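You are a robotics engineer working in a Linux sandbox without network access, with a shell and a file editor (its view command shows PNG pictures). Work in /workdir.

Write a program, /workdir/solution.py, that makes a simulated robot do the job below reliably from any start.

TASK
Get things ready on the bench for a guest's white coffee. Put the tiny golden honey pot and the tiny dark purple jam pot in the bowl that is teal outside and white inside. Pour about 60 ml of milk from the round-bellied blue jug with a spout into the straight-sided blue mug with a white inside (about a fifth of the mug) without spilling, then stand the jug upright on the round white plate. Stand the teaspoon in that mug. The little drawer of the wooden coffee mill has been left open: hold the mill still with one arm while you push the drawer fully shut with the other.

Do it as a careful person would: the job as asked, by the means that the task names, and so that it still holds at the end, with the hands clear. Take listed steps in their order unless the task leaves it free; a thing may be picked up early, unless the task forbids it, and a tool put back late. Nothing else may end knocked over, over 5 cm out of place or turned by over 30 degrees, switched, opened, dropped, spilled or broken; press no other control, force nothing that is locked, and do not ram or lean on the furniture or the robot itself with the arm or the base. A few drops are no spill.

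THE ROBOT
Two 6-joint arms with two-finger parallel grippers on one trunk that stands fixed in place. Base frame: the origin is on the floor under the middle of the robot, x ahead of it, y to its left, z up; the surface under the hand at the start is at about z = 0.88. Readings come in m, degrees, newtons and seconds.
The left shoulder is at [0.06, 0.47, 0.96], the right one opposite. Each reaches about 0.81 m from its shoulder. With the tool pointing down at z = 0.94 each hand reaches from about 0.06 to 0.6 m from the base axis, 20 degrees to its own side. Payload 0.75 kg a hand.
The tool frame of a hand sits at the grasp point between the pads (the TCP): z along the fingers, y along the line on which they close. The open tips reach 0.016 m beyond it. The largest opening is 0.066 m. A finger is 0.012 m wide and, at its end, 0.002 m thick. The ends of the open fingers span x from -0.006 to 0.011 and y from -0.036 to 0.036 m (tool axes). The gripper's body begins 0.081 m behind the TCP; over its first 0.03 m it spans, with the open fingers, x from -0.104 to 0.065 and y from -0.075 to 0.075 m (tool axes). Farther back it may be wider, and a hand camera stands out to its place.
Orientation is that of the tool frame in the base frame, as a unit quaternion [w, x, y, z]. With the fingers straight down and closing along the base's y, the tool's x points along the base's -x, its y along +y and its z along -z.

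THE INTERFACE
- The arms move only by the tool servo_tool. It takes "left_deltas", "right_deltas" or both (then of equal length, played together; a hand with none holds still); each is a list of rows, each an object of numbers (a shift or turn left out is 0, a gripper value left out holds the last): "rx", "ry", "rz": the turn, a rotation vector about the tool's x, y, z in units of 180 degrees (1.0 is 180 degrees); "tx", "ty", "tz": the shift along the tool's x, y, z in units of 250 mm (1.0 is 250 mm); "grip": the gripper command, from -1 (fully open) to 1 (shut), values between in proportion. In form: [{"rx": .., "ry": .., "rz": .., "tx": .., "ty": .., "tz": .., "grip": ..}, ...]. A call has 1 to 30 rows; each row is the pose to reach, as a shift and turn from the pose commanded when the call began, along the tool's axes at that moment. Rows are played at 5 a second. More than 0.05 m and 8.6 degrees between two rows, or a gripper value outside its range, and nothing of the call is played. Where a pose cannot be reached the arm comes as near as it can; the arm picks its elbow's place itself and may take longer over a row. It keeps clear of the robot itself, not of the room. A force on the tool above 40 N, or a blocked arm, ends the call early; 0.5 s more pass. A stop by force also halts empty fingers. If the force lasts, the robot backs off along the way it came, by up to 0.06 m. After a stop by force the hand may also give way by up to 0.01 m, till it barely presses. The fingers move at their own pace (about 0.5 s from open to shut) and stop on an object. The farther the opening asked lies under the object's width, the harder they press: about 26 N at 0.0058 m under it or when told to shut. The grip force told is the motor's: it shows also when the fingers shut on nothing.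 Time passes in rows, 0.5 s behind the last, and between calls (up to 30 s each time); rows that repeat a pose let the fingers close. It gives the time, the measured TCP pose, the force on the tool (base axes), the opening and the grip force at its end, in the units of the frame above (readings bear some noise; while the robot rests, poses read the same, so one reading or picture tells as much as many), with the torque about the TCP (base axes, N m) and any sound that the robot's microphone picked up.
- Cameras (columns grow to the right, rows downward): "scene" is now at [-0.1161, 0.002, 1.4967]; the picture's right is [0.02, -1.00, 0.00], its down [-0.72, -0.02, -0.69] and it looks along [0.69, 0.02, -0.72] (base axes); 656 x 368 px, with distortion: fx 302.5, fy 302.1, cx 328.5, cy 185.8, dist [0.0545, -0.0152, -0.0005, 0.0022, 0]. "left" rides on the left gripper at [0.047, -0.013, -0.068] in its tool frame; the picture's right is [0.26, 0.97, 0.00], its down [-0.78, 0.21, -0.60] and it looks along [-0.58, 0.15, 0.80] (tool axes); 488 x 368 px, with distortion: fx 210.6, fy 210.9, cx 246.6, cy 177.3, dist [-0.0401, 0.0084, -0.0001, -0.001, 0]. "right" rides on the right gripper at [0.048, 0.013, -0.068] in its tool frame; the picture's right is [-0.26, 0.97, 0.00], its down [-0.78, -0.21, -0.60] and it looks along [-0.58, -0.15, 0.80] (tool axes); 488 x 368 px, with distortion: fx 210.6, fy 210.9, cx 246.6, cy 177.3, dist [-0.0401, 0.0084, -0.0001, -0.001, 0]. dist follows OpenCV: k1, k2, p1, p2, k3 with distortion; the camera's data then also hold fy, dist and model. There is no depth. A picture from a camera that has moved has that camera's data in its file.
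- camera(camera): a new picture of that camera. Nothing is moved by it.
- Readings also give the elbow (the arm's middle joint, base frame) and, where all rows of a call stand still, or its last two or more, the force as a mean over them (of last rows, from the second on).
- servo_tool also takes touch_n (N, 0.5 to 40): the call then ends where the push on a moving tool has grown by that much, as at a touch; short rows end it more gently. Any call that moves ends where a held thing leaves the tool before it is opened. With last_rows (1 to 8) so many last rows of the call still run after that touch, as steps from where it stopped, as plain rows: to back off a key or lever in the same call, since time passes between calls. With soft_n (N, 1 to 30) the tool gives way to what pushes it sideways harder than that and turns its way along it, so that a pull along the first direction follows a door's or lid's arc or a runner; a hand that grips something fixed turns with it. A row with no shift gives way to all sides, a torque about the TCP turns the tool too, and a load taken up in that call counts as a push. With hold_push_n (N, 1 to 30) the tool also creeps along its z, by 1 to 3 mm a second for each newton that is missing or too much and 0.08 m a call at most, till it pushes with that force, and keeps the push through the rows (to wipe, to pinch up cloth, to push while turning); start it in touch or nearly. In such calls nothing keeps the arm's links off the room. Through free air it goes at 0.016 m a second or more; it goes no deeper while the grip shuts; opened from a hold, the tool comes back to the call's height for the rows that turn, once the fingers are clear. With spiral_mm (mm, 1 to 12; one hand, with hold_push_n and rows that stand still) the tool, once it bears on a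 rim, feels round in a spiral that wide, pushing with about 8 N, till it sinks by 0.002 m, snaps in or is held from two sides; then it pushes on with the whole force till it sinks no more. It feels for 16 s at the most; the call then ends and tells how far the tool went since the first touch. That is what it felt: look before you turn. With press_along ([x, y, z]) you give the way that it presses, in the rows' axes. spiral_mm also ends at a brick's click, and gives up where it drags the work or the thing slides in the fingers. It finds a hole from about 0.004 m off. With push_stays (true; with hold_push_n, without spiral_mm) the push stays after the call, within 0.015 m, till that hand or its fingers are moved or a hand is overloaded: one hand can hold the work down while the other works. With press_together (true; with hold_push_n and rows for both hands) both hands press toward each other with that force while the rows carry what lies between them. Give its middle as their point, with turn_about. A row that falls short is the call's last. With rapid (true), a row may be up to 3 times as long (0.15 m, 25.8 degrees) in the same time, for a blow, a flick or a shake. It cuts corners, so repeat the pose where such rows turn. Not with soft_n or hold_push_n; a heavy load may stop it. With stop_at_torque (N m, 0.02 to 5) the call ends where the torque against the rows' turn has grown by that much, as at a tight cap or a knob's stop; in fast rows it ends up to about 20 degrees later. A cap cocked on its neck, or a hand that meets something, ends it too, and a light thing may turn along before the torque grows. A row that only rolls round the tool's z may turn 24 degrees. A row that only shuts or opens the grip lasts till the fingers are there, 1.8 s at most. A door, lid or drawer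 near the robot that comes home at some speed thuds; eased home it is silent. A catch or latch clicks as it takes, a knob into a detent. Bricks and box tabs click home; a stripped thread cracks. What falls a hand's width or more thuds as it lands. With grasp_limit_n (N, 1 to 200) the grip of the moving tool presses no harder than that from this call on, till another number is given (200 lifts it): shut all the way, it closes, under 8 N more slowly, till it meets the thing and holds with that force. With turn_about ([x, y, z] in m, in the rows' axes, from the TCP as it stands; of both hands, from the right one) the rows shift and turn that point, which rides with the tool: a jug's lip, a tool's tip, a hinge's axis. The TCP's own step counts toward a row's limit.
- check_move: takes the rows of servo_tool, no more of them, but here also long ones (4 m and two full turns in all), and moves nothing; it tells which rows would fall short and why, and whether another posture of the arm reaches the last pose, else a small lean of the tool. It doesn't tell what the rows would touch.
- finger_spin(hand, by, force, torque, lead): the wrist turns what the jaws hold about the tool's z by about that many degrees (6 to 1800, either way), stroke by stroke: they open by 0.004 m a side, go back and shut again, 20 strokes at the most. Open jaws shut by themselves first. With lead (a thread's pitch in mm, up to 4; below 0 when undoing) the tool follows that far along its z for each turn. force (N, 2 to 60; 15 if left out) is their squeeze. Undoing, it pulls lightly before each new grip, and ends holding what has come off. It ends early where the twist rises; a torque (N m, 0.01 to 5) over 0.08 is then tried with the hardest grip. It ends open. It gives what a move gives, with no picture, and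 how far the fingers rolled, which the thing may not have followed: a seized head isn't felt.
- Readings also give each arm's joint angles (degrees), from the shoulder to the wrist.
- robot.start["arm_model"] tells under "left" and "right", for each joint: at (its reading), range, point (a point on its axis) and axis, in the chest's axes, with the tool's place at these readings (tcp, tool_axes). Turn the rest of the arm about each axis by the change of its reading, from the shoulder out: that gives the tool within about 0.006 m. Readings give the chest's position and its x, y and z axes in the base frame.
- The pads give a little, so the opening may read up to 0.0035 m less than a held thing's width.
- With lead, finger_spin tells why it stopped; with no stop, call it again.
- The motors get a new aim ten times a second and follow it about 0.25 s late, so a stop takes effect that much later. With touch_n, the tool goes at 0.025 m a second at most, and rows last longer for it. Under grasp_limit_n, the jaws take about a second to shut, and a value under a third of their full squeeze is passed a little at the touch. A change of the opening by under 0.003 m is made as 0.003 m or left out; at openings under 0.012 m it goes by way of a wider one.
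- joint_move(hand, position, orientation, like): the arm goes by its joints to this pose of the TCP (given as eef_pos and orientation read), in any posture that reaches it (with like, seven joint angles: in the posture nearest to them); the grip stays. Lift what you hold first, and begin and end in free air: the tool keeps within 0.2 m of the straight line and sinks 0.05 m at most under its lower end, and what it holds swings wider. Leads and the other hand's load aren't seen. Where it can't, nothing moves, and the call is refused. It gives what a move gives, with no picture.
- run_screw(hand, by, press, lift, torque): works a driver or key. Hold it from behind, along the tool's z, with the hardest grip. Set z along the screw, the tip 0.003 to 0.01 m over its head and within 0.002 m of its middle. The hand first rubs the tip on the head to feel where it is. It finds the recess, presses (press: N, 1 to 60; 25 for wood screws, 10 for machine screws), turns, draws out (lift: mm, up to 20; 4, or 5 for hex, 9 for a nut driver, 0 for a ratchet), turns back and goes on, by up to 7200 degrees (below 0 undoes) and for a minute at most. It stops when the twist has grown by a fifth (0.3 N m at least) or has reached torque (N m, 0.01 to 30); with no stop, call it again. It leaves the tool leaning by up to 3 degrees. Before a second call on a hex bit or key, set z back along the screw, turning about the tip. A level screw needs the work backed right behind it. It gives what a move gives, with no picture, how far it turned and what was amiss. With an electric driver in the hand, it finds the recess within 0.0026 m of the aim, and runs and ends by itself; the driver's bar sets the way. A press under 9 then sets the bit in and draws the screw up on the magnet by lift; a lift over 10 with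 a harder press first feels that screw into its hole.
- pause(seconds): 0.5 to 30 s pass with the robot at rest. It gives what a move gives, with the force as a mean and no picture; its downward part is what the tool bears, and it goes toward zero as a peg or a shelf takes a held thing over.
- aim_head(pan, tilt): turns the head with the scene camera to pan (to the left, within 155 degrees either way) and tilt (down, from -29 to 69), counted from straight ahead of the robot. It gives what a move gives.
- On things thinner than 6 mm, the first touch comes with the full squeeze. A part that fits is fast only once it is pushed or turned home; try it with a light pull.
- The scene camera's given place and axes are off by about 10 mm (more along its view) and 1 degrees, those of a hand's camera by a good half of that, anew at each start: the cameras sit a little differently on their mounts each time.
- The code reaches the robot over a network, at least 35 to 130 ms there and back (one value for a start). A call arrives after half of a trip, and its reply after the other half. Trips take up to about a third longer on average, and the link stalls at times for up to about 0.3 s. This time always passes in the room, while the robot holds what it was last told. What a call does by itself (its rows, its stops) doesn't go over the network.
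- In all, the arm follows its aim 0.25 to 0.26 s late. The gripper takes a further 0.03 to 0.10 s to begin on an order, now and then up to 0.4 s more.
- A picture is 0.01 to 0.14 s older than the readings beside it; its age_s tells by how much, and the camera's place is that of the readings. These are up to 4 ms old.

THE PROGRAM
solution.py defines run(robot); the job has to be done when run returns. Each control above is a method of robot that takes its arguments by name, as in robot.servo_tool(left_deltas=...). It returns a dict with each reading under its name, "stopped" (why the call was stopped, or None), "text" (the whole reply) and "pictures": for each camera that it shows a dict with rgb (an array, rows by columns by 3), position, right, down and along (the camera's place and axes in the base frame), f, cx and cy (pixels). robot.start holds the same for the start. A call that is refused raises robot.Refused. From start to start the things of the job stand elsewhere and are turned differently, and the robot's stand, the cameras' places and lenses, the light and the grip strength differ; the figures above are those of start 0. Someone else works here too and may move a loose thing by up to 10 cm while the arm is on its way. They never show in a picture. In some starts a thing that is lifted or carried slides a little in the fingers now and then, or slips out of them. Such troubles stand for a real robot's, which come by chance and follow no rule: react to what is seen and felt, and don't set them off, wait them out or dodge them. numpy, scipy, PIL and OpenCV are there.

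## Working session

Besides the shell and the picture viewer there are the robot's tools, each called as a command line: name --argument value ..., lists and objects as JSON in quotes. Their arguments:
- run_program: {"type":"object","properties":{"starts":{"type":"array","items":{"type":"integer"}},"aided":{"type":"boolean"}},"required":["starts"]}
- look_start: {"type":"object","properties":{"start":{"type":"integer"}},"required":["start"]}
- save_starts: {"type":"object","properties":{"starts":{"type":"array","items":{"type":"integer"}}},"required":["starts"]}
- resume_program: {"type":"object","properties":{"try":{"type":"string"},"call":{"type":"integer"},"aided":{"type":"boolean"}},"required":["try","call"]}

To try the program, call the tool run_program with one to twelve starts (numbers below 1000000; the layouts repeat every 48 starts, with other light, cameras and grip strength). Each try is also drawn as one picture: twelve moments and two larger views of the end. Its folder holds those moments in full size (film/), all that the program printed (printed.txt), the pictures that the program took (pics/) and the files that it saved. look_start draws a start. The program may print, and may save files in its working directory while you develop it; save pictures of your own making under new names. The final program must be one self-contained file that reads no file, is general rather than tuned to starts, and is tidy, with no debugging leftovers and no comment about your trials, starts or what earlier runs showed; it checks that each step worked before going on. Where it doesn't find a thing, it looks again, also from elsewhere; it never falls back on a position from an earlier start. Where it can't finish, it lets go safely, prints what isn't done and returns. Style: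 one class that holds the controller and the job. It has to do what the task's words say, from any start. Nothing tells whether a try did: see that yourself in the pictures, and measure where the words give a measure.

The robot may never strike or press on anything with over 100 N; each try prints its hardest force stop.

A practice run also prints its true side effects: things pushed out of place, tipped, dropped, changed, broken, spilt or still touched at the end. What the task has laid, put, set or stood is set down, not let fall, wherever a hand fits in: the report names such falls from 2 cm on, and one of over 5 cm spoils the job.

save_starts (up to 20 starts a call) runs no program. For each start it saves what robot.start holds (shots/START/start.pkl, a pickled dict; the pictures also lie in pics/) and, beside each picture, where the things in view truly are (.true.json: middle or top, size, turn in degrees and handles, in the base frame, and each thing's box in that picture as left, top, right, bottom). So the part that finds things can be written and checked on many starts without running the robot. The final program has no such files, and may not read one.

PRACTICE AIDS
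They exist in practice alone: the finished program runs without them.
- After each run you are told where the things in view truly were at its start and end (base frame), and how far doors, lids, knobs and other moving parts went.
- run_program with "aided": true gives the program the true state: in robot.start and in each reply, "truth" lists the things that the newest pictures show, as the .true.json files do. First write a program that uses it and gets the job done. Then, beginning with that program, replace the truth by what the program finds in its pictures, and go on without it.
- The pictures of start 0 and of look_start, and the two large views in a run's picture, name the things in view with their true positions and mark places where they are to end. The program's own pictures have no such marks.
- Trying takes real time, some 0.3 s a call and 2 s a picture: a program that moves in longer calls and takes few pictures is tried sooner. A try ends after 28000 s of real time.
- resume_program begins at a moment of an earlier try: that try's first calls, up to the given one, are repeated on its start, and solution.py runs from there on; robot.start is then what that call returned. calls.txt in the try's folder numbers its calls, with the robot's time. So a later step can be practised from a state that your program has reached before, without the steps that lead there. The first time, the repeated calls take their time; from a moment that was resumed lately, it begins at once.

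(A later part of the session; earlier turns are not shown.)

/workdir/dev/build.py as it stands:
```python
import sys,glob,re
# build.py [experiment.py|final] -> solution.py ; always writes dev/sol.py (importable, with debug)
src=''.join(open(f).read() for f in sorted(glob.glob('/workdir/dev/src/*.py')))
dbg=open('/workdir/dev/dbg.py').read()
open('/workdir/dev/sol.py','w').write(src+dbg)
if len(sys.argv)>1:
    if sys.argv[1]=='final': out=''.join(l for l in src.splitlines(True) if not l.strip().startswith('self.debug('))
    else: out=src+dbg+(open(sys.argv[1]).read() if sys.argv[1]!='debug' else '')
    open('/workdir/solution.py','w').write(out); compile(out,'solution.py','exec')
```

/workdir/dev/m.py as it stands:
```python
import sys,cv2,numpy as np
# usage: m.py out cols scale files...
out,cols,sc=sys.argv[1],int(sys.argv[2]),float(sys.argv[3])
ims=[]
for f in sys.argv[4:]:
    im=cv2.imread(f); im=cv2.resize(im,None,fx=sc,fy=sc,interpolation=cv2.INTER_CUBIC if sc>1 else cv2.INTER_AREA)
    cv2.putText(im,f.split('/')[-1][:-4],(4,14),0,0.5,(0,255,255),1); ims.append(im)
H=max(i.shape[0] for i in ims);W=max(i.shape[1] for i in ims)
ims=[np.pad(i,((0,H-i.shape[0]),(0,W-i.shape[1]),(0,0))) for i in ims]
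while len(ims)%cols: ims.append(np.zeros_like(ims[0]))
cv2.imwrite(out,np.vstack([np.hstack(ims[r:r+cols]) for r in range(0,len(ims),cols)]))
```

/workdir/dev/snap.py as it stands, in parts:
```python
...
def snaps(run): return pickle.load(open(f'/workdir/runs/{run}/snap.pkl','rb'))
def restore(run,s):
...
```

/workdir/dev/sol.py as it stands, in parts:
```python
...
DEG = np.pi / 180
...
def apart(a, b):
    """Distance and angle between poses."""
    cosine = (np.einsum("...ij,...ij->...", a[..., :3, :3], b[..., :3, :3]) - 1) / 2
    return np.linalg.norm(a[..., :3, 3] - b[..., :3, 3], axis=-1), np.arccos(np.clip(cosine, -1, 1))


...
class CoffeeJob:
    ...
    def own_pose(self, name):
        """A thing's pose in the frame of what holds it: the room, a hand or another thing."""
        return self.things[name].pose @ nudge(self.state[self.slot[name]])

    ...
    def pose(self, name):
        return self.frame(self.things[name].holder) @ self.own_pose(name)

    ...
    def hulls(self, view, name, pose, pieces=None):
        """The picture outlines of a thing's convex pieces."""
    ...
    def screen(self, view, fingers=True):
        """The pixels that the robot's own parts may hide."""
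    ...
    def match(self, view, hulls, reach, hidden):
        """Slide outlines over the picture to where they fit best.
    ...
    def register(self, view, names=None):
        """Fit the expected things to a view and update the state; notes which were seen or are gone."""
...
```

```bash
cd /workdir/runs/051_start245; ls ov_0[4-9]* ov_1[0-5]* | tr '\n' ' ' | cut -c1-600; cd ../../dev; python3 m.py /tmp/a.png 3 0.6 ../runs/051_start245/ov_060_right.jpg ../runs/051_start245/ov_062_right.jpg ../runs/051_start245/ov_098_right.jpg ../runs/051_start245/ov_151_right.jpg ../runs/051_start245/ov_152_right.jpg ../runs/051_start245/ov_189_right.jpg; sed -n 250,335p src/c_vision.py
```

```text
ov_040_left.jpg ov_041_left.jpg ov_042_right.jpg ov_043_right.jpg ov_044_right.jpg ov_045_right.jpg ov_046_right.jpg ov_047_right.jpg ov_048_left.jpg ov_049_right.jpg ov_050_left.jpg ov_051_right.jpg ov_052_right.jpg ov_053_left.jpg ov_054_right.jpg ov_055_right.jpg ov_056_left.jpg ov_057_right.jpg ov_058_right.jpg ov_059_left.jpg ov_060_right.jpg ov_061_scene.jpg ov_062_right.jpg ov_063_right.jpg ov_064_right.jpg ov_065_right.jpg ov_066_right.jpg ov_067_right.jpg ov_068_right.jpg ov_069_right.jpg ov_070_right.jpg ov_071_right.jpg ov_072_right.jpg ov_073_right.jpg ov_074_right.jpg ov_075_right
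        return result

    def correct(self, view, prior, slopes, misses, weights, tolerance):
        """Robust Kalman step from the prior state; gives the new covariance and what is still missed."""
        misses = misses + slopes @ (self.state - prior)
        step = self.state - prior
        for width in (4, 2, 1.3, 1, 1):
            trust = weights / (1 + ((misses - slopes @ step) / (tolerance * width)) ** 2)
            gain = np.eye(len(prior)) + self.covariance @ (slopes.T @ (slopes * trust[:, None]))
            step = np.linalg.solve(gain, self.covariance @ (slopes.T @ (trust * misses)))
        self.state = prior + step
        self.aim(view)
        return np.linalg.solve(gain, self.covariance), misses - slopes @ step

    def spot(self, view, names):
        """Match things near where they are expected: their marks in the picture, and those that are gone."""
        hidden = self.screen(view, fingers="fingers" not in names)
        ranges = self.ranges(view, self.known())
        marks, gone = [], []
        for name in names:
            if name == "fingers":
                groups = [(self.finger_hulls(view, side), hidden) for side in (1, -1)]
            else:
                hulls = self.scenery(view, ["mill", "drawer"] if name == "mill" else [name])
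                groups = [(hulls, hidden | (ranges < min(hull.range for hull in hulls) - 1e-4))] if hulls else []
            for hulls, covered in groups:
                if not hulls:
                    continue
                point = np.mean([hull.points.mean(0) for hull in hulls[:1 if name == "fingers" else None]], 0)
                slopes = self.slopes(view, np.array([name] * 2), np.array([point] * 2), np.eye(2))
                reach = np.clip(3 * np.sqrt(np.diag(slopes @ self.covariance @ slopes.T).max()) + 3, 5, 50)
                fit = self.match(view, hulls, reach, covered)
                if (fit.share > 0.3 or fit.area > 5000) and fit.score > 0.38:
                    size = np.ptp(np.concatenate([hull.pixels for hull in hulls]), axis=0).min()
                    marks.append(Record(name=name, slopes=slopes, step=fit.step, score=fit.score,
                                        spread=(1.5 + 0.03 * min(size, 150)) / fit.share))
                elif fit.share > 0.6 and fit.score < 0.25:
                    gone.append(name)
                self.debug("spot", view, name, fit.step.round(), round(fit.score, 2), round(fit.share, 2), round(reach))
        return marks, gone

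    def fit(self, view, marks, prior):
        """Move the state from the prior to the marks and on to the edges; gives its covariance and how well things fit."""
        self.state = prior.copy()
        spread = np.repeat([mark.spread for mark in marks], 2)
        self.correct(view, prior, np.concatenate([mark.slopes for mark in marks]),
                     np.concatenate([mark.step for mark in marks]), spread ** -2, 2 * spread)
        spotted = [mark.name for mark in marks]
        spotted += ["drawer"] * ("mill" in spotted)
        hidden = self.screen(view, fingers="fingers" not in spotted)
        for reach in (8, 4, 3):
            if "fingers" in spotted:
                hulls = self.finger_hulls(view, 1) + self.finger_hulls(view, -1)
            else:
                hulls = self.scenery(view, [name for name in self.known() if name not in view.gone])
            for hull in hulls:
                hull.colour = hull.colour if hull.name in spotted else "any"
            index, points, pixels, normals = self.outline(view, hulls, hidden)
            if len(index) < 8:
                self.state = prior
                return self.covariance, {}
            owners, colours = (np.array([getattr(hull, key) for hull in hulls])[index] for key in ("name", "colour"))
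            found, trust = self.edges(view, colours, pixels, normals, reach)
            noise = np.hypot(0.4, 0.4 * MM * view.lens["f"] / moved(view.back, points)[:, 2])
            names, group, counts = np.unique(owners, return_inverse=True, return_counts=True)
            weights = trust * np.minimum(0.5, 14 / counts[group]) / noise ** 2
            covariance, left = self.correct(view, prior, self.slopes(view, owners, points, normals),
                                            ((found - self.project(view, points)) * normals).sum(1),
                                            weights, noise * (0.5 + reach / 4))
        shares = np.bincount(group, (trust > 0.2) & (np.abs(left) < 2 * noise + 0.5)) / counts
        return (covariance + covariance.T) / 2, dict(zip(names[counts > 8].tolist(), shares[counts > 8]))

    def register(self, view, names=None):
        """Fit the expected things to a view and update the state; notes which were seen or are gone."""
        if names is None:
            names = [name for name in self.known() if self.things[name].holder in (None,) + HANDS]
        prior = self.state.copy()
        self.aim(view)
        marks, view.gone = self.spot(view, names)
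        view.seen = {}
        while marks:
            covariance, seen = self.fit(view, marks, prior)
            misfits = [mark for mark in marks if seen.get(mark.name, 1) < np.clip(1 - mark.score, 0.2, 0.35)]
            if not misfits:
                self.covariance, view.seen = covariance, seen
                break
```

View /tmp/a.png

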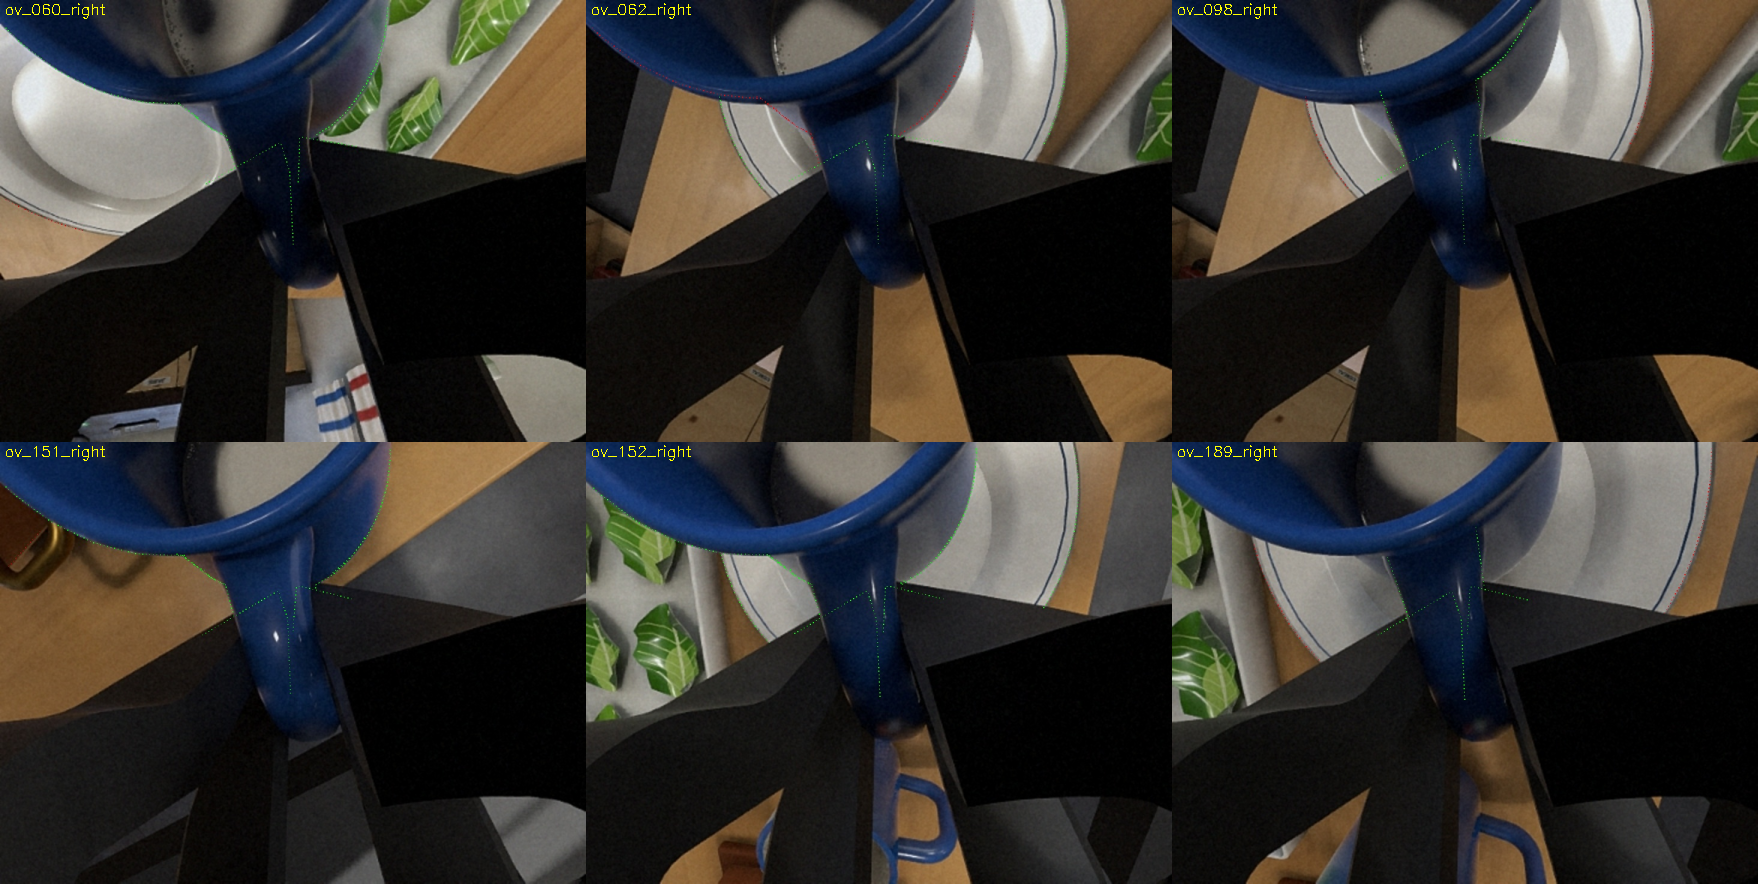

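```bash
cd /workdir/dev; cat snap.py; cat t_refit2.py | head -40; ls ../runs | tr '\n' ' ' | tail -c 1500; grep -l "slid" ../runs/0{47,48,49,50,51}*/log.txt; grep -n "slid\|portion" ../runs/051_start240/log.txt ../runs/051_start248/log.txt | cut -c1-200
```

```text
# exact replay of a recorded register call: J,view,names = restore(run, snap)
import sol,pickle,glob,os,sys,re
from sol import *
sol.SAVE[0]=False; sol.VERBOSE.clear()
import json
IDX={}
def snaps(run): return pickle.load(open(f'/workdir/runs/{run}/snap.pkl','rb'))
def restore(run,s):
    J=CoffeeJob(Record(start=s['now'])); J.uncalibrated=set(); J.bench_colour=dict(s['bench']); J.gain=dict(s.get('gain',dict(scene=1,left=1,right=1)))
    if run not in IDX: IDX[run]=[(f,json.load(open(f))) for f in sorted(glob.glob(f'/workdir/runs/{run}/pics/*.json'))]
    L=s['lens']; same=[(f,j) for f,j in IDX[run] if s['camera'] in f and np.allclose(j['position'],L['position'],atol=1e-4) and np.allclose(j['along'],L['along'],atol=1e-3) and j.get('age_s')==L.get('age_s')]
    fs=[min(same,key=lambda a:abs(int(os.path.basename(a[0]).split('_')[0])-1.15*s['n']))[0][:-4]+'png']
    p=dict(s['lens'],rgb=np.ascontiguousarray(cv2.imread(fs[-1])[:,:,::-1]))
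    v=J.view(s['camera'],p); v.given=s['given']
    J.state=s['state'].copy(); J.covariance=s['covariance'].astype(float)
    for n,(pose,h) in s['things'].items(): J.things[n].pose,J.things[n].holder=pose,h
    J.aim(v); v.seen={}
    return J,v,s['names']
def crop(J,v,name,S=300,z=2.,pt=None,key=None):
    c=J.project(v,(J.pose(name)[:3,3] if pt is None else pt)[None])[0]; M=np.c_[np.eye(2)*z,S/2-c*z]
    src=v.lens['rgb'][:,:,::-1] if key is None else cv2.cvtColor(np.uint8(v.maps[key]*255*~J.screen(v)),cv2.COLOR_GRAY2BGR)
    im=cv2.warpAffine(src,M,(S,S),flags=cv2.INTER_CUBIC)
    for h in J.hulls(v,name,J.pose(name)): cv2.polylines(im,[np.int32((h.pixels-c)*z+S/2)],True,(0,255,0) if name in v.seen else (0,0,255),1)
    return im
def sheet(ims,n,f='/tmp/a.png'):
    ims=ims+[ims[0]*0]*(-len(ims)%n); cv2.imwrite(f,np.vstack([np.hstack(ims[i:i+n]) for i in range(0,len(ims),n)]))
from snap import *
import time
def refit(self, view, name):
    hand=view.camera; tool, own, hidden = self.tool(hand), self.own_pose(name), self.screen(view)
    def attempt(pose, reach):
        fit = self.match(view, self.hulls(view, name, pose), reach, hidden)
        step = np.r_[fit.step, 0] * (view.back @ pose @ shift(z=0.07))[2, 3] / view.lens["f"]
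        return Record(pose=shift(*view.pose[:3, :3] @ step) @ pose, merit=fit.explained, score=fit.score)
    # handle point, finger point, swing
    k, along, swing = grid(range(4), (-0.025, -0.012, 0, 0.012), np.arange(-80, 81, 10) * DEG)
    pts=np.array([(45,0,88),(62,0,84),(70,0,70),(66,0,52)])[k.astype(int)]*MM
    R=own.copy(); R[:3,3]=0
    poses = tool @ shift(TIP[0],0,along) @ turn("y", swing) @ R @ shift(*-pts.T)
    fits=[attempt(pose, 30) for pose in poses]
    state, covariance, res = self.state.copy(), self.covariance.copy(), []
    top=max(f.merit for f in fits)
    for i in np.argsort([-f.score - 0*f.merit/top for f in fits])[:40]:
        self.state, self.covariance = state.copy(), covariance.copy()
        self.assume(name, np.linalg.inv(tool) @ fits[i].pose, 5, 6, hand)
        self.register(view,[name]); self.loosen(name,3,3); seen=self.register(view,[name]).seen.get(name,0)
        f=attempt(self.pose(name),0)
        res.append((seen+f.score, round(seen,2), round(f.score,2), round(f.merit/top,2), len(res), self.own_pose(name)))
    res.sort(key=lambda r:-r[0]); print('    ',[tuple(map(float,r[1:5])) for r in res[:6]])
    self.state, self.covariance = state.copy(), covariance.copy()
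    self.assume(name, res[0][-1], 2, 2, hand); self.register(view,[name])
    return Record(score=res[0][2])
if __name__=="__main__":
  S=snaps('044_start225'); ims=[]
  def one(J,v,tag):
    own0=J.own_pose('jug'); t=time.process_time(); b=refit(J,v,'jug'); own=J.own_pose('jug')
    c=lambda o:((o@shift(.0196,0,.05))[:3,3]*1e3).round(1)
    print(tag,'cpu',round(time.process_time()-t,2),'score',round(b.score,2),'seen',{k:round(x,2) for k,x in v.seen.items()},'moved',(c(own)-c(own0)).round(1),'turn',(Rotation.from_matrix(own[:3,:3]@own0[:3,:3].T).as_rotvec()/DEG).round(1),'tilt',round(tilt_of(J.pose('jug'))/DEG),'tip in jug',((np.linalg.inv(own)@shift(*TIP))[:3,3]*1e3).round())
    ims.append(cv2.resize(sol._overlay(J,v),None,fx=.5,fy=.5,interpolation=cv2.INTER_AREA))
  s35=[s for s in S if s['i']==35][0]
  for run,files,w in (('045_start225',None,.0088),('047_start225',None,.0099)):
    fs=sorted(glob.glob(f'/workdir/runs/{run}/pics/*.png'))
    for f in fs[5::8] if run<'047' else fs[2:]:
        J,v,_=restore('044_start225',s35); J.register(v); J.now=dict(J.now,right_width=w)
        v2=J.view('right',dict(v.lens,rgb=np.ascontiguousarray(cv2.imread(f)[:,:,::-1])))
        for n in J.known():
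art35 012_start1 012_start13 012_start18 012_start35 013_start0 013_start23 013_start29 013_start37 014_start0 014_start23 014_start42 014_start47 015_start0 015_start16 015_start3 015_start47 016_start103 016_start106 016_start66 016_start71 016_start85 016_start90 016_start95 016_start99 017_start66 018_start66 018_start71 018_start85 018_start90 019_start106 020_start106 021_start108 021_start114 021_start133 021_start138 021_start140 021_start147 021_start154 021_start173 022_start138 023_start138 024_start138 025_start138 026_start138 027_start138 028_start138 029_start138 030_start138 031_start138 032_start13 032_start17 032_start4 032_start8 033_start138 034_start138 035_start138 036_start138 037_start200 037_start201 037_start202 037_start203 037_start204 037_start205 037_start206 037_start207 037_start208 037_start209 037_start210 037_start211 043_start201 043_start203 043_start212 043_start213 043_start214 043_start215 043_start216 043_start217 043_start218 043_start219 043_start220 043_start221 044_start222 044_start223 044_start224 044_start225 044_start226 044_start227 044_start228 044_start229 044_start230 044_start231 044_start232 044_start233 045_start225 046_start225 047_start225 048_start0 048_start138 048_start215 048_start225 048_start234 048_start235 048_start236 048_start237 049_start138 050_start225 051_start238 051_start239 051_start240 051_start241 051_start242 051_start243 051_start244 051_start245 051_start246 051_start247 051_start248 051_start249 ../runs/048_start138/log.txt
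../runs/049_start138/log.txt
../runs/050_start225/log.txt
../runs/051_start240/log.txt
../runs/051_start245/log.txt
../runs/051_start240/log.txt:189: t=99.9 slid 0.0093 18 {'jug': np.float64(1.0)}
../runs/051_start240/log.txt:190: t=99.9 TROUBLE the jug has slid in the fingers
../runs/051_start240/log.txt:200: t=106.3 slid 0.0029 11 {'jug': np.float64(0.9836956521739131), 'spoon': np.float64(0.9811320754716981)}
../runs/051_start240/log.txt:201: t=106.3 TROUBLE the jug has slid in the fingers
../runs/051_start240/log.txt:276: t=163.6 portion 53.5 54.0 0
../runs/051_start240/log.txt:285: t=173.7 portion 61.5 61.2 28
../runs/051_start240/log.txt:294: t=184.2 portion 64.9 64.8 47
../runs/051_start240/log.txt:303: t=194.7 portion 65.9 66.7 56
../runs/051_start248/log.txt:181: t=131.0 portion 53.5 54.4 0
../runs/051_start248/log.txt:190: t=141.0 portion 61.9 62.3 33
../runs/051_start248/log.txt:199: t=151.6 portion 64.9 64.8 44
../runs/051_start248/log.txt:208: t=162.2 portion 66.7 67.2 70
```

```bash
cd /workdir/dev; cat > t_held.py <<'E'
from snap import *
import sys
rows=[]
for run in sys.argv[1:]:
    S=snaps(run); out=[]
    for s in S:
        if s['names'] is None and s['camera']=='right' and s['things']['jug'][1]=='right' and s['now']['right_width']<0.02:
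            J,v,_=restore(run,s); hid=J.screen(v); own=J.own_pose('jug')
            m=J.match(v,J.hulls(v,'jug',J.pose('jug')),0,hid)
            J.register(v); d=apart(own,J.own_pose('jug'))
            out.append(f"[{s['i']}] w{s['now']['right_width']*1e3:.1f} sc{m.score:.2f} seen{v.seen.get('jug',0):.2f} {d[0]*1e3:.0f}/{d[1]/DEG:.0f}")
    print(run,' | '.join(out),flush=True)
E
export OMP_NUM_THREADS=1; python3 build.py debug; (python3 t_held.py 051_start245 051_start240 048_start138 044_start225 051_start238 051_start239 051_start241 > /tmp/h1.txt 2>&1 & python3 t_held.py 051_start242 051_start243 051_start244 051_start246 051_start248 051_start249 048_start0 048_start215 > /tmp/h2.txt 2>&1; wait); cat /tmp/h1.txt /tmp/h2.txt; sed -n 170,205p ../runs/051_start240/log.txt | grep -v "^  \[.*right\( jug:[0-9.]* \)\?\( *GONE jug\)\? *$" | cut -c1-170; grep -n MILK ../runs/051_start248/log.txt
```

```text
051_start245 [45] w6.0 sc0.63 seen0.95 1/1 | [46] w6.0 sc0.52 seen0.74 1/0 | [47] w6.0 sc0.61 seen0.58 1/0 | [49] w6.0 sc0.64 seen0.76 1/1 | [51] w6.0 sc0.58 seen0.60 0/0 | [52] w6.0 sc0.64 seen0.97 0/1 | [54] w6.0 sc0.62 seen0.67 0/1 | [55] w6.0 sc0.67 seen1.00 1/1 | [57] w6.0 sc0.56 seen0.67 1/1 | [58] w6.0 sc0.68 seen0.99 1/1 | [60] w6.0 sc0.61 seen0.64 0/1 | [62] w6.0 sc0.45 seen0.00 0/0 | [99] w6.0 sc0.38 seen0.00 0/0 | [136] w6.0 sc0.73 seen0.96 1/1 | [137] w6.0 sc0.74 seen0.99 1/1 | [151] w5.6 sc0.61 seen0.99 2/0 | [152] w5.6 sc0.53 seen0.42 1/0 | [153] w5.6 sc0.50 seen0.37 1/0 | [190] w5.6 sc0.40 seen0.00 0/0 | [227] w5.6 sc0.69 seen0.99 1/1 | [228] w5.6 sc0.71 seen1.00 1/0
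051_start240 [45] w9.2 sc0.29 seen0.00 0/0 | [82] w8.3 sc0.68 seen0.99 9/5 | [83] w7.4 sc0.78 seen0.98 7/6 | [84] w7.4 sc0.87 seen1.00 2/1 | [85] w7.4 sc0.84 seen1.00 1/0 | [99] w6.3 sc0.69 seen0.98 1/1 | [100] w6.3 sc0.67 seen0.98 2/1 | [101] w6.3 sc0.61 seen0.95 1/0 | [103] w6.3 sc0.50 seen0.98 1/1 | [105] w6.3 sc0.59 seen0.96 1/0 | [106] w6.3 sc0.64 seen0.98 1/1 | [108] w6.3 sc0.69 seen0.97 1/0 | [109] w6.3 sc0.56 seen0.98 1/1 | [111] w6.3 sc0.68 seen0.94 1/0 | [112] w6.3 sc0.58 seen0.99 0/1 | [114] w5.8 sc0.64 seen0.97 6/4 | [116] w5.8 sc0.57 seen0.87 1/1 | [117] w5.8 sc0.67 seen0.88 1/0
048_start138 [43] w6.1 sc0.47 seen0.85 2/1 | [44] w10.6 sc0.36 seen0.00 0/0 | [47] w8.0 sc0.05 seen0.00 0/0 | [50] w5.1 sc0.11 seen0.00 0/0 | [53] w4.9 sc0.11 seen0.00 0/0 | [56] w4.9 sc0.09 seen0.00 0/0 | [59] w4.7 sc0.10 seen0.00 0/0 | [62] w4.9 sc0.09 seen0.00 0/0 | [65] w4.9 sc0.10 seen0.00 0/0 | [68] w5.1 sc0.08 seen0.00 0/0 | [78] w4.9 sc0.08 seen0.00 0/0
044_start225 [35] w6.1 sc0.69 seen0.99 1/1 | [36] w10.9 sc0.18 seen0.00 0/0 | [37] w10.9 sc0.11 seen0.00 0/0 | [38] w10.9 sc0.22 seen0.00 0/0
051_start238 [42] w5.5 sc0.62 seen0.93 1/1 | [43] w5.5 sc0.57 seen0.96 1/1 | [44] w5.5 sc0.56 seen0.66 2/1 | [46] w5.5 sc0.53 seen0.77 3/1 | [48] w5.5 sc0.57 seen0.68 2/1 | [49] w5.5 sc0.63 seen0.98 2/1 | [51] w5.5 sc0.66 seen0.66 1/1 | [52] w5.5 sc0.57 seen0.83 2/1 | [54] w5.5 sc0.62 seen0.68 2/1 | [55] w5.5 sc0.61 seen0.93 2/1 | [57] w5.5 sc0.66 seen0.68 2/1 | [59] w5.5 sc0.44 seen0.63 2/1 | [60] w5.5 sc0.60 seen0.75 3/2
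051_start239 [39] w6.2 sc0.64 seen1.00 0/1 | [40] w6.2 sc0.65 seen0.91 1/1 | [41] w6.2 sc0.71 seen0.96 0/0 | [43] w6.2 sc0.55 seen0.88 3/1 | [45] w6.2 sc0.73 seen0.98 1/1 | [46] w6.2 sc0.59 seen0.86 0/0 | [48] w6.2 sc0.69 seen0.99 0/0 | [49] w6.2 sc0.68 seen0.88 1/0 | [51] w6.2 sc0.71 seen0.97 0/0 | [52] w6.2 sc0.54 seen0.88 1/0 | [54] w6.2 sc0.71 seen0.99 0/0 | [56] w6.2 sc0.57 seen0.68 1/0 | [57] w6.2 sc0.59 seen0.70 0/0
051_start241 [35] w6.2 sc0.69 seen1.00 1/1 | [36] w6.2 sc0.66 seen0.98 1/0 | [37] w6.2 sc0.70 seen0.99 1/0 | [39] w6.2 sc0.47 seen0.85 1/2 | [41] w6.2 sc0.79 seen0.99 1/1 | [42] w6.2 sc0.49 seen0.89 1/1 | [44] w6.2 sc0.73 seen0.99 1/0 | [45] w6.2 sc0.58 seen0.90 1/1 | [47] w6.2 sc0.74 seen0.99 1/0 | [48] w6.2 sc0.55 seen0.88 1/1 | [50] w6.2 sc0.76 seen0.99 1/0 | [51] w6.2 sc0.53 seen0.84 1/1 | [53] w6.2 sc0.71 seen0.98 0/0 | [55] w6.2 sc0.64 seen0.79 1/0 | [56] w6.2 sc0.57 seen0.77 1/0
051_start242 [47] w6.2 sc0.54 seen0.90 2/1 | [48] w6.2 sc0.60 seen0.91 1/0 | [49] w6.2 sc0.55 seen0.78 1/0 | [51] w6.2 sc0.64 seen0.83 1/1 | [53] w6.2 sc0.61 seen0.85 1/1 | [54] w6.2 sc0.54 seen0.96 1/0 | [56] w6.2 sc0.62 seen0.85 1/0 | [57] w6.2 sc0.61 seen0.97 1/0 | [59] w6.2 sc0.58 seen0.76 1/1 | [60] w6.2 sc0.60 seen0.97 1/0 | [62] w6.2 sc0.60 seen0.77 1/0 | [63] w6.2 sc0.63 seen0.93 0/0 | [65] w6.2 sc0.61 seen0.80 1/1 | [67] w6.2 sc0.50 seen0.55 2/1 | [68] w6.2 sc0.47 seen0.56 1/1
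051_start243 [39] w6.4 sc0.48 seen0.99 1/1 | [40] w6.4 sc0.55 seen0.97 1/1 | [41] w6.4 sc0.55 seen0.86 1/1 | [43] w6.4 sc0.71 seen0.99 1/1 | [45] w6.4 sc0.62 seen0.87 0/1 | [46] w6.2 sc0.60 seen0.99 1/0 | [48] w6.2 sc0.64 seen0.86 1/1 | [49] w6.2 sc0.57 seen0.99 1/1 | [51] w6.2 sc0.69 seen0.87 0/1 | [52] w6.2 sc0.58 seen0.99 1/0 | [54] w6.2 sc0.71 seen0.89 0/1 | [55] w6.2 sc0.67 seen1.00 1/0 | [57] w6.2 sc0.62 seen0.89 1/1 | [59] w6.2 sc0.63 seen0.67 2/1 | [60] w6.2 sc0.56 seen0.73 3/2
051_start244 [46] w6.1 sc0.61 seen0.99 2/1 | [47] w6.1 sc0.63 seen0.88 2/1 | [48] w6.1 sc0.52 seen0.70 3/1 | [50] w6.1 sc0.64 seen0.79 1/1 | [52] w6.1 sc0.68 seen0.66 1/0 | [53] w6.1 sc0.64 seen0.81 1/0 | [55] w6.1 sc0.72 seen0.67 1/0 | [56] w6.1 sc0.66 seen0.89 1/0 | [58] w6.4 sc0.61 seen0.60 3/3 | [59] w6.4 sc0.71 seen0.83 2/1 | [61] w6.4 sc0.72 seen0.63 1/0 | [63] w6.4 sc0.48 seen0.45 1/0 | [64] w6.4 sc0.47 seen0.58 1/1
051_start246 [42] w5.9 sc0.73 seen0.99 1/1 | [43] w5.9 sc0.42 seen0.73 1/1 | [44] w5.9 sc0.62 seen0.79 0/1 | [46] w5.9 sc0.52 seen0.95 3/1 | [48] w5.9 sc0.63 seen0.76 1/1 | [49] w5.9 sc0.64 seen0.99 0/0 | [51] w5.9 sc0.69 seen0.81 1/1 | [52] w5.9 sc0.63 seen0.97 1/0 | [54] w5.9 sc0.62 seen0.74 1/1 | [55] w5.9 sc0.66 seen0.95 1/0 | [57] w5.9 sc0.59 seen0.74 2/1 | [58] w5.5 sc0.52 seen0.96 5/2 | [60] w5.5 sc0.58 seen0.81 1/1 | [61] w5.5 sc0.67 seen0.93 1/0 | [63] w5.5 sc0.57 seen0.84 1/0 | [65] w5.9 sc0.36 seen0.60 4/1 | [66] w5.9 sc0.54 seen0.85 3/2
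051_start248 [42] w5.8 sc0.73 seen1.00 1/1 | [43] w5.8 sc0.64 seen0.96 1/0 | [44] w5.8 sc0.56 seen0.90 1/1 | [46] w5.8 sc0.70 seen0.99 2/1 | [48] w5.8 sc0.70 seen0.90 1/0 | [49] w5.8 sc0.63 seen0.98 1/0 | [51] w5.8 sc0.64 seen0.91 1/0 | [52] w5.8 sc0.67 seen0.99 1/1 | [54] w5.8 sc0.65 seen0.92 1/0 | [55] w5.8 sc0.63 seen0.96 1/1 | [57] w5.8 sc0.64 seen0.91 1/0 | [59] w5.8 sc0.32 seen0.52 3/2 | [60] w5.8 sc0.54 seen0.54 2/1
051_start249 [54] w5.9 sc0.64 seen0.97 2/0 | [55] w5.9 sc0.48 seen0.79 1/0 | [56] w5.9 sc0.58 seen0.62 2/1 | [58] w5.9 sc0.62 seen0.80 2/1 | [60] w5.9 sc0.54 seen0.51 1/0 | [61] w5.9 sc0.60 seen0.84 0/0 | [63] w5.9 sc0.63 seen0.65 1/1 | [64] w5.9 sc0.60 seen0.87 2/1 | [66] w5.9 sc0.58 seen0.64 2/1 | [68] w5.9 sc0.40 seen0.48 1/1 | [69] w5.9 sc0.54 seen0.51 1/0
048_start0 [45] w5.7 sc0.59 seen0.98 1/1 | [46] w5.7 sc0.67 seen0.99 0/0 | [47] w5.7 sc0.43 seen0.88 2/3 | [49] w5.7 sc0.68 seen0.98 2/1 | [51] w5.7 sc0.60 seen0.98 1/1 | [52] w5.7 sc0.66 seen0.96 1/0 | [54] w5.7 sc0.74 seen0.99 1/1 | [55] w5.7 sc0.55 seen0.96 1/0 | [57] w5.7 sc0.71 seen0.98 1/1 | [58] w5.7 sc0.61 seen0.98 1/0 | [60] w5.7 sc0.66 seen1.00 1/1 | [62] w5.7 sc0.60 seen0.67 1/0 | [63] w5.7 sc0.56 seen0.76 1/0
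048_start215 [39] w6.5 sc0.73 seen1.00 2/1 | [40] w6.5 sc0.67 seen1.00 1/0 | [41] w6.5 sc0.71 seen1.00 0/0 | [43] w6.5 sc0.63 seen0.86 1/1 | [45] w6.5 sc0.72 seen0.99 0/0 | [46] w6.5 sc0.61 seen0.93 1/1 | [48] w6.5 sc0.71 seen0.99 1/0 | [49] w6.5 sc0.64 seen0.95 0/0 | [51] w6.1 sc0.74 seen1.00 1/0 | [52] w6.1 sc0.63 seen0.96 1/0 | [54] w6.1 sc0.75 seen1.00 1/0 | [55] w6.1 sc0.60 seen0.97 1/0 | [57] w6.1 sc0.74 seen1.00 0/0 | [59] w6.1 sc0.65 seen0.88 1/0 | [60] w6.1 sc0.64 seen0.93 1/0
 t=99.9 slid 0.0093 18 {'jug': np.float64(1.0)}
 t=99.9 TROUBLE the jug has slid in the fingers
      #89 servo r n=3 t=103.5 p=[0.2664, 0.0494, 1.0177] w=0.0083 g=31.8 F=[-7.6, -28.2, -11.3] q=[76, 38, 44, -24, 90, -108] 
    settle right [-0.3 -0.4 -1.9] [[0.2, 0.5, -0.1, 0.6, 0.1, 0.1], [-0.2, 0.0, 0.4, -0.2, 0.1, -0.1]]
  [82] t=103.5 cpu=14 right jug:0.99 spoon:1.00 
      #91 servo r n=1 t=104.4 p=[0.2656, 0.0498, 1.0126] w=0.0083 g=32.1 F=[7.0, 31.6, 2.3] q=[78, 37, 49, -27, 87, -106] 
      #92 servo r n=1 t=105.2 p=[0.2681, 0.0496, 1.022] w=0.0076 g=31.8 F=[0.4, 2.8, -10.4] q=[78, 36, 48, -29, 87, -106] 
    settle right [-0.  -0.1  0. ] [[0.3, 0.5, 0.4, 0.6, -0.0, -0.0], [-0.2, 0.5, 0.6, 0.3, -0.0, -0.1]]
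      #93 servo r n=2 t=106.3 p=[0.2675, 0.0507, 0.9942] w=0.0074 g=32.0 F=[4.4, 22.0, -2.1] q=[78, 36, 54, -28, 82, -103] 
    settle right [-0.7  0.4  1. ] [[0.3, 0.5, 0.5, 0.5, -0.0, 0.5], [-0.0, 0.3, 0.6, 0.3, -0.2, -0.1]]
  [83] t=106.3 cpu=15 right jug:0.98 spoon:0.98 
 t=106.3 slid 0.0029 11 {'jug': np.float64(0.9836956521739131), 'spoon': np.float64(0.9811320754716981)}
 t=106.3 TROUBLE the jug has slid in the fingers
      #95 servo r n=2 t=107.6 p=[0.2747, 0.0501, 1.0231] w=0.0074 g=31.6 F=[-5.9, -26.7, -12.1] q=[77, 37, 46, -28, 88, -106] 
    settle right [-0.9  0.3  0.4] [[0.3, 0.2, 0.5, 0.4, -0.4, 0.5], [0.1, 0.3, 1.0, 0.3, -0.2, 0.3]]
  [84] t=107.6 cpu=15 right jug:1.00 spoon:0.98 
    settle right [-0.4  0.5  1.9] [[0.3, 0.2, 0.5, 0.4, -0.4, 0.5], [0.1, 0.3, 1.0, 0.3, -0.2, 0.3]]
180:  MILK [47] level 6.0 ml 0 strength 0.091 lowest 6.0 clear 1.00 tilt 35.9
189:  MILK [50] level 15.5 ml 33 strength 0.049 lowest 6.0 clear 1.00 tilt 35.7
198:  MILK [53] level 7.5 ml 5 strength 0.034 lowest 6.0 clear 1.00 tilt 35.9
207:  MILK [56] level 26.0 ml 70 strength 0.047 lowest 6.0 clear 1.00 tilt 35.5
```

```bash
cd /workdir/dev; sed -n 128,152p ../runs/051_start240/log.txt | cut -c1-170;  sed -n 205,260p ../runs/051_start240/log.txt | grep -v settle | cut -c1-170; python3 m.py /tmp/a.png 3 0.6 ../runs/051_start240/ov_04{3,4,5}_right.jpg ../runs/051_start240/ov_08{1,2,3}_right.jpg
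```

```text
      #73 servo l n=1 t=83.0 p=[0.2982, 0.0427, 0.9841] w=0.0597 g=32.2 F=[1.3, -1.9, -12.3] q=[60, 30, 61, 3, 92, 58] 
    settle left [-0.7  0.8 -0.5] [[0.1, 0.5, 0.3, 0.1, -0.3, 0.4], [0.0, 0.5, 0.7, -0.2, -0.1, -0.1]]
      #74 servo l n=3 t=84.2 p=[0.2984, 0.0412, 0.9722] w=0.0597 g=31.6 F=[2.7, -2.1, 7.5] q=[60, 30, 63, 3, 90, 58] 
 t=84.2 set down jug [289.6  38.7 879.4] [-0.  0.  1.]
      #75 servo l n=1 t=85.2 p=[0.2985, 0.0413, 0.9721] w=0.066 g=0.0 F=[-1.0, 1.5, 1.9] q=[60, 30, 63, 3, 90, 58] 
      #76 servo l n=6 t=87.0 p=[0.3041, 0.0407, 1.048] w=0.066 g=0.1 F=[-13.1, 22.2, -11.4] q=[59, 32, 45, 3, 106, 59] 
  [41] t=87.0 cpu=12 left drawer:0.68 jug:0.97 mill:0.76 spoon:0.88 
      #78 servo l n=12 t=90.2 p=[0.2669, 0.3619, 1.1737] w=0.066 g=0.1 F=[1.6, -3.0, -7.8] q=[19, -29, 97, 10, 99, -41] 
    settle left [-3.4  0.8  5.8] [[-0.3, 0.5, 0.3, 0.1, 0.1, -0.3], [0.0, -0.2, 0.1, 0.2, -0.1, -0.1]]
 t=90.2 handle grasps [0.0111 0.0129 0.0115]
      #79 servo r n=19 t=94.6 p=[0.216, 0.0507, 1.0007] w=0.03 g=0.1 F=[-2.1, -24.0, -7.7] q=[82, 36, 52, -25, 88, -101] 
    settle right [-1.2  0.4 -2. ] [[0.2, 0.1, 0.0, 0.0, -0.2, 0.0], [0.0, 0.0, 0.3, -0.1, 0.0, 0.2]]
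  [42] t=94.6 cpu=12 right jug:0.96 spoon:0.97 
      #81 servo r n=2 t=95.7 p=[0.225, 0.053, 0.9764] w=0.03 g=0.0 F=[0.1, 3.1, 7.4] q=[81, 36, 56, -25, 83, -100] 
    settle right [ 0.4  0.7 -0.1] [[0.2, 0.4, -0.6, 0.0, -0.2, -0.0], [-0.1, 0.0, 0.3, 0.1, 0.4, 0.2]]
  [43] t=95.7 cpu=12 right jug:0.96 spoon:0.96 
      #83 servo r n=2 t=96.8 p=[0.2356, 0.0522, 0.9483] w=0.03 g=0.1 F=[0.4, 4.0, 4.3] q=[80, 37, 60, -26, 78, -99] 
      #84 servo r n=1 t=97.6 p=[0.2364, 0.0522, 0.9491] w=0.03 g=0.1 F=[-4.0, -20.6, -3.9] q=[80, 37, 60, -25, 78, -99] 
    settle right [ 0.9 -0.7 -0.3] [[0.2, 0.3, -0.1, -0.1, -0.3, 0.1], [-0.0, 0.0, 0.4, -0.2, 0.1, -0.1]]
  [44] t=97.6 cpu=12 right jug:0.97 
    settle right [ 0.5 -1.1 -0.5] [[0.2, 0.3, -0.1, -0.1, -0.3, 0.1], [-0.0, 0.0, 0.4, -0.2, 0.1, -0.1]]
      #86 servo r n=1 t=98.7 p=[0.2367, 0.0528, 0.9513] w=0.0063 g=32.2 F=[-4.6, -22.5, 0.4] q=[80, 37, 59, -25, 79, -99] 
 t=98.7 gripped jug 0.0063 32.2
      #87 servo r n=3 t=99.9 p=[0.2362, 0.0524, 0.9801] w=0.0092 g=0.3 F=[0.8, 0.5, -10.2] q=[80, 37, 54, -24, 84, -101] 
  [45] t=99.9 cpu=12 right spoon:0.94 
      #97 servo r n=2 t=108.7 p=[0.2753, 0.0505, 0.9916] w=0.0074 g=31.9 F=[7.4, 31.0, 0.2] q=[78, 37, 53, -30, 83, -104] 
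  [85] t=108.7 cpu=15 right jug:1.00 mug:0.56 spoon:0.95 
      #99 servo r n=3 t=110.2 p=[0.275, 0.0513, 0.9816] w=0.0074 g=31.8 F=[5.9, 27.4, 2.2] q=[78, 37, 55, -30, 80, -102] 
      #100 servo r n=19 t=114.6 p=[0.232, 0.0554, 0.9587] w=0.0073 g=31.6 F=[1.3, 2.4, 5.4] q=[89, 37, 71, -57, 76, -78] 
 t=114.6 set down jug [291.1  39.7 880.2] [-0.  0.  1.]
      #101 servo r n=1 t=115.6 p=[0.2316, 0.054, 0.9567] w=0.0314 g=0.0 F=[0.6, 2.7, 4.7] q=[89, 37, 71, -57, 76, -78] 
      #102 servo r n=7 t=117.6 p=[0.1774, 0.0542, 1.014] w=0.0314 g=0.0 F=[1.5, 0.5, -7.5] q=[95, 34, 65, -56, 85, -80] 
      #103 servo r n=19 t=122.0 p=[0.2734, -0.3623, 1.1761] w=0.0314 g=0.1 F=[1.9, 2.1, -8.1] q=[20, -30, 97, 8, 96, -42] 
      #104 servo r n=1 t=122.9 p=[0.2731, -0.3628, 1.1773] w=0.066 g=0.1 F=[2.9, 2.6, -4.2] q=[20, -30, 97, 8, 96, -42] 
  [86] t=122.9 cpu=15 scene bowl:0.66 jug:0.91 mill:0.96 mug:0.86 plate:1.00 spoon:0.88 
  [87] t=122.9 cpu=15 scene  
  [88] t=122.9 cpu=15 left bowl:0.82 drawer:0.81 mill:0.84 mug:0.89 plate:0.92 
  [89] t=122.9 cpu=16 right bowl:0.90 drawer:0.69 mill:0.73 mug:0.94 plate:0.90 spoon:0.93 
  [90] t=122.9 cpu=16 scene  
  [91] t=122.9 cpu=16 left bowl:0.82 drawer:0.76 mill:0.82 mug:0.84 
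  [92] t=122.9 cpu=16 right drawer:0.75 mill:0.75 mug:0.94 plate:0.90 spoon:0.93 
  [93] t=122.9 cpu=16 scene mill:0.97 
  [94] t=122.9 cpu=17 left drawer:0.82 mill:0.83 
  [95] t=122.9 cpu=17 right drawer:0.69 mill:0.75 
  places plate=[ 330. -392.]/0 bowl=[386. 440.]/-0 mug=[ 365. -110.]/-4 jug=[292.  40.]/180 mill=[554.  24.]/-102 drawer=[496.  36.]/-102 honey=[386. 459.]/30 jam=[388. 4
 t=122.9 prospects [0.0113 0.013  0.0116]
 t=122.9 handle grasps [0.0111 0.0128 0.0114]
      #108 servo r n=18 t=129.1 p=[0.2174, 0.0511, 1.0111] w=0.03 g=0.0 F=[-2.6, -23.6, -7.3] q=[82, 35, 51, -25, 88, -100] 
  [96] t=129.1 cpu=17 right jug:0.98 spoon:0.93 
      #110 servo r n=1 t=130.0 p=[0.2113, 0.0543, 1.0094] w=0.03 g=0.0 F=[-1.5, -11.6, 0.3] q=[83, 35, 51, -24, 88, -100] 
      #111 servo r n=1 t=130.8 p=[0.2127, 0.0536, 1.0087] w=0.03 g=0.1 F=[0.8, 0.8, 3.9] q=[83, 35, 51, -25, 88, -100] 
      #112 servo r n=2 t=131.8 p=[0.2319, 0.05, 0.9795] w=0.03 g=0.0 F=[-0.3, 3.5, 6.4] q=[81, 35, 57, -25, 82, -99] 
      #113 servo r n=1 t=132.6 p=[0.2267, 0.0513, 0.9745] w=0.03 g=0.0 F=[-2.6, -21.6, -4.5] q=[81, 36, 57, -25, 82, -99] 
      #114 servo r n=1 t=133.3 p=[0.2254, 0.0531, 0.9771] w=0.03 g=0.0 F=[-3.1, -23.7, -6.1] q=[81, 36, 56, -25, 83, -99] 
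  [97] t=133.3 cpu=17 right jug:0.95 spoon:0.96 
      #116 servo r n=2 t=134.5 p=[0.2372, 0.0529, 0.9512] w=0.03 g=0.1 F=[1.2, 3.0, 5.3] q=[80, 36, 60, -26, 78, -99] 
      #117 servo r n=1 t=135.2 p=[0.2375, 0.0535, 0.9476] w=0.03 g=0.2 F=[-3.1, -21.4, -3.9] q=[80, 37, 60, -25, 78, -99] 
      #118 servo r n=1 t=136.0 p=[0.2374, 0.0543, 0.9476] w=0.03 g=0.1 F=[-0.2, 3.0, -7.0] q=[80, 37, 60, -25, 78, -99] 
      #119 servo r n=1 t=136.8 p=[0.2368, 0.0542, 0.9503] w=0.03 g=0.0 F=[1.9, 5.7, -6.2] q=[80, 37, 60, -25, 78, -99] 
  [98] t=136.8 cpu=17 right jug:0.90 
      #121 servo r n=1 t=138.0 p=[0.2361, 0.0542, 0.9509] w=0.0063 g=31.6 F=[0.3, -2.2, -3.1] q=[80, 37, 60, -25, 78, -99] 
 t=138.0 gripped jug 0.0063 31.6
      #122 servo r n=3 t=139.2 p=[0.2351, 0.0528, 0.9742] w=0.0063 g=32.4 F=[-0.1, -0.3, -10.9] q=[80, 37, 55, -24, 83, -101] 
  [99] t=139.2 cpu=17 right jug:0.98 spoon:0.98 
 t=139.2 pour plan 0.0123 [160.   8.] [0.365 0.007 1.1  ]
 t=139.2 upright stand 0.0071 0.032 37
      #124 servo r n=3 t=141.4 p=[0.2655, 0.0279, 1.0164] w=0.0063 g=31.9 F=[4.6, 18.5, -3.7] q=[76, 31, 56, -24, 85, -108] 
      #125 servo r n=3 t=142.6 p=[0.2994, 0.0001, 1.0604] w=0.0063 g=31.7 F=[1.7, 2.1, -11.1] q=[71, 27, 55, -23, 88, -117] 
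      #126 servo r n=3 t=143.8 p=[0.2793, -0.0378, 1.0709] w=0.0063 g=32.4 F=[7.2, 22.0, 2.6] q=[73, 19, 66, -24, 87, -107] 
      #127 servo r n=3 t=145.0 p=[0.2578, -0.081, 1.0811] w=0.0063 g=32.3 F=[6.8, 17.4, 1.5] q=[74, 10, 77, -25, 88, -97] 
  [100] t=145.0 cpu=18 right jug:0.98 spoon:0.97 
```

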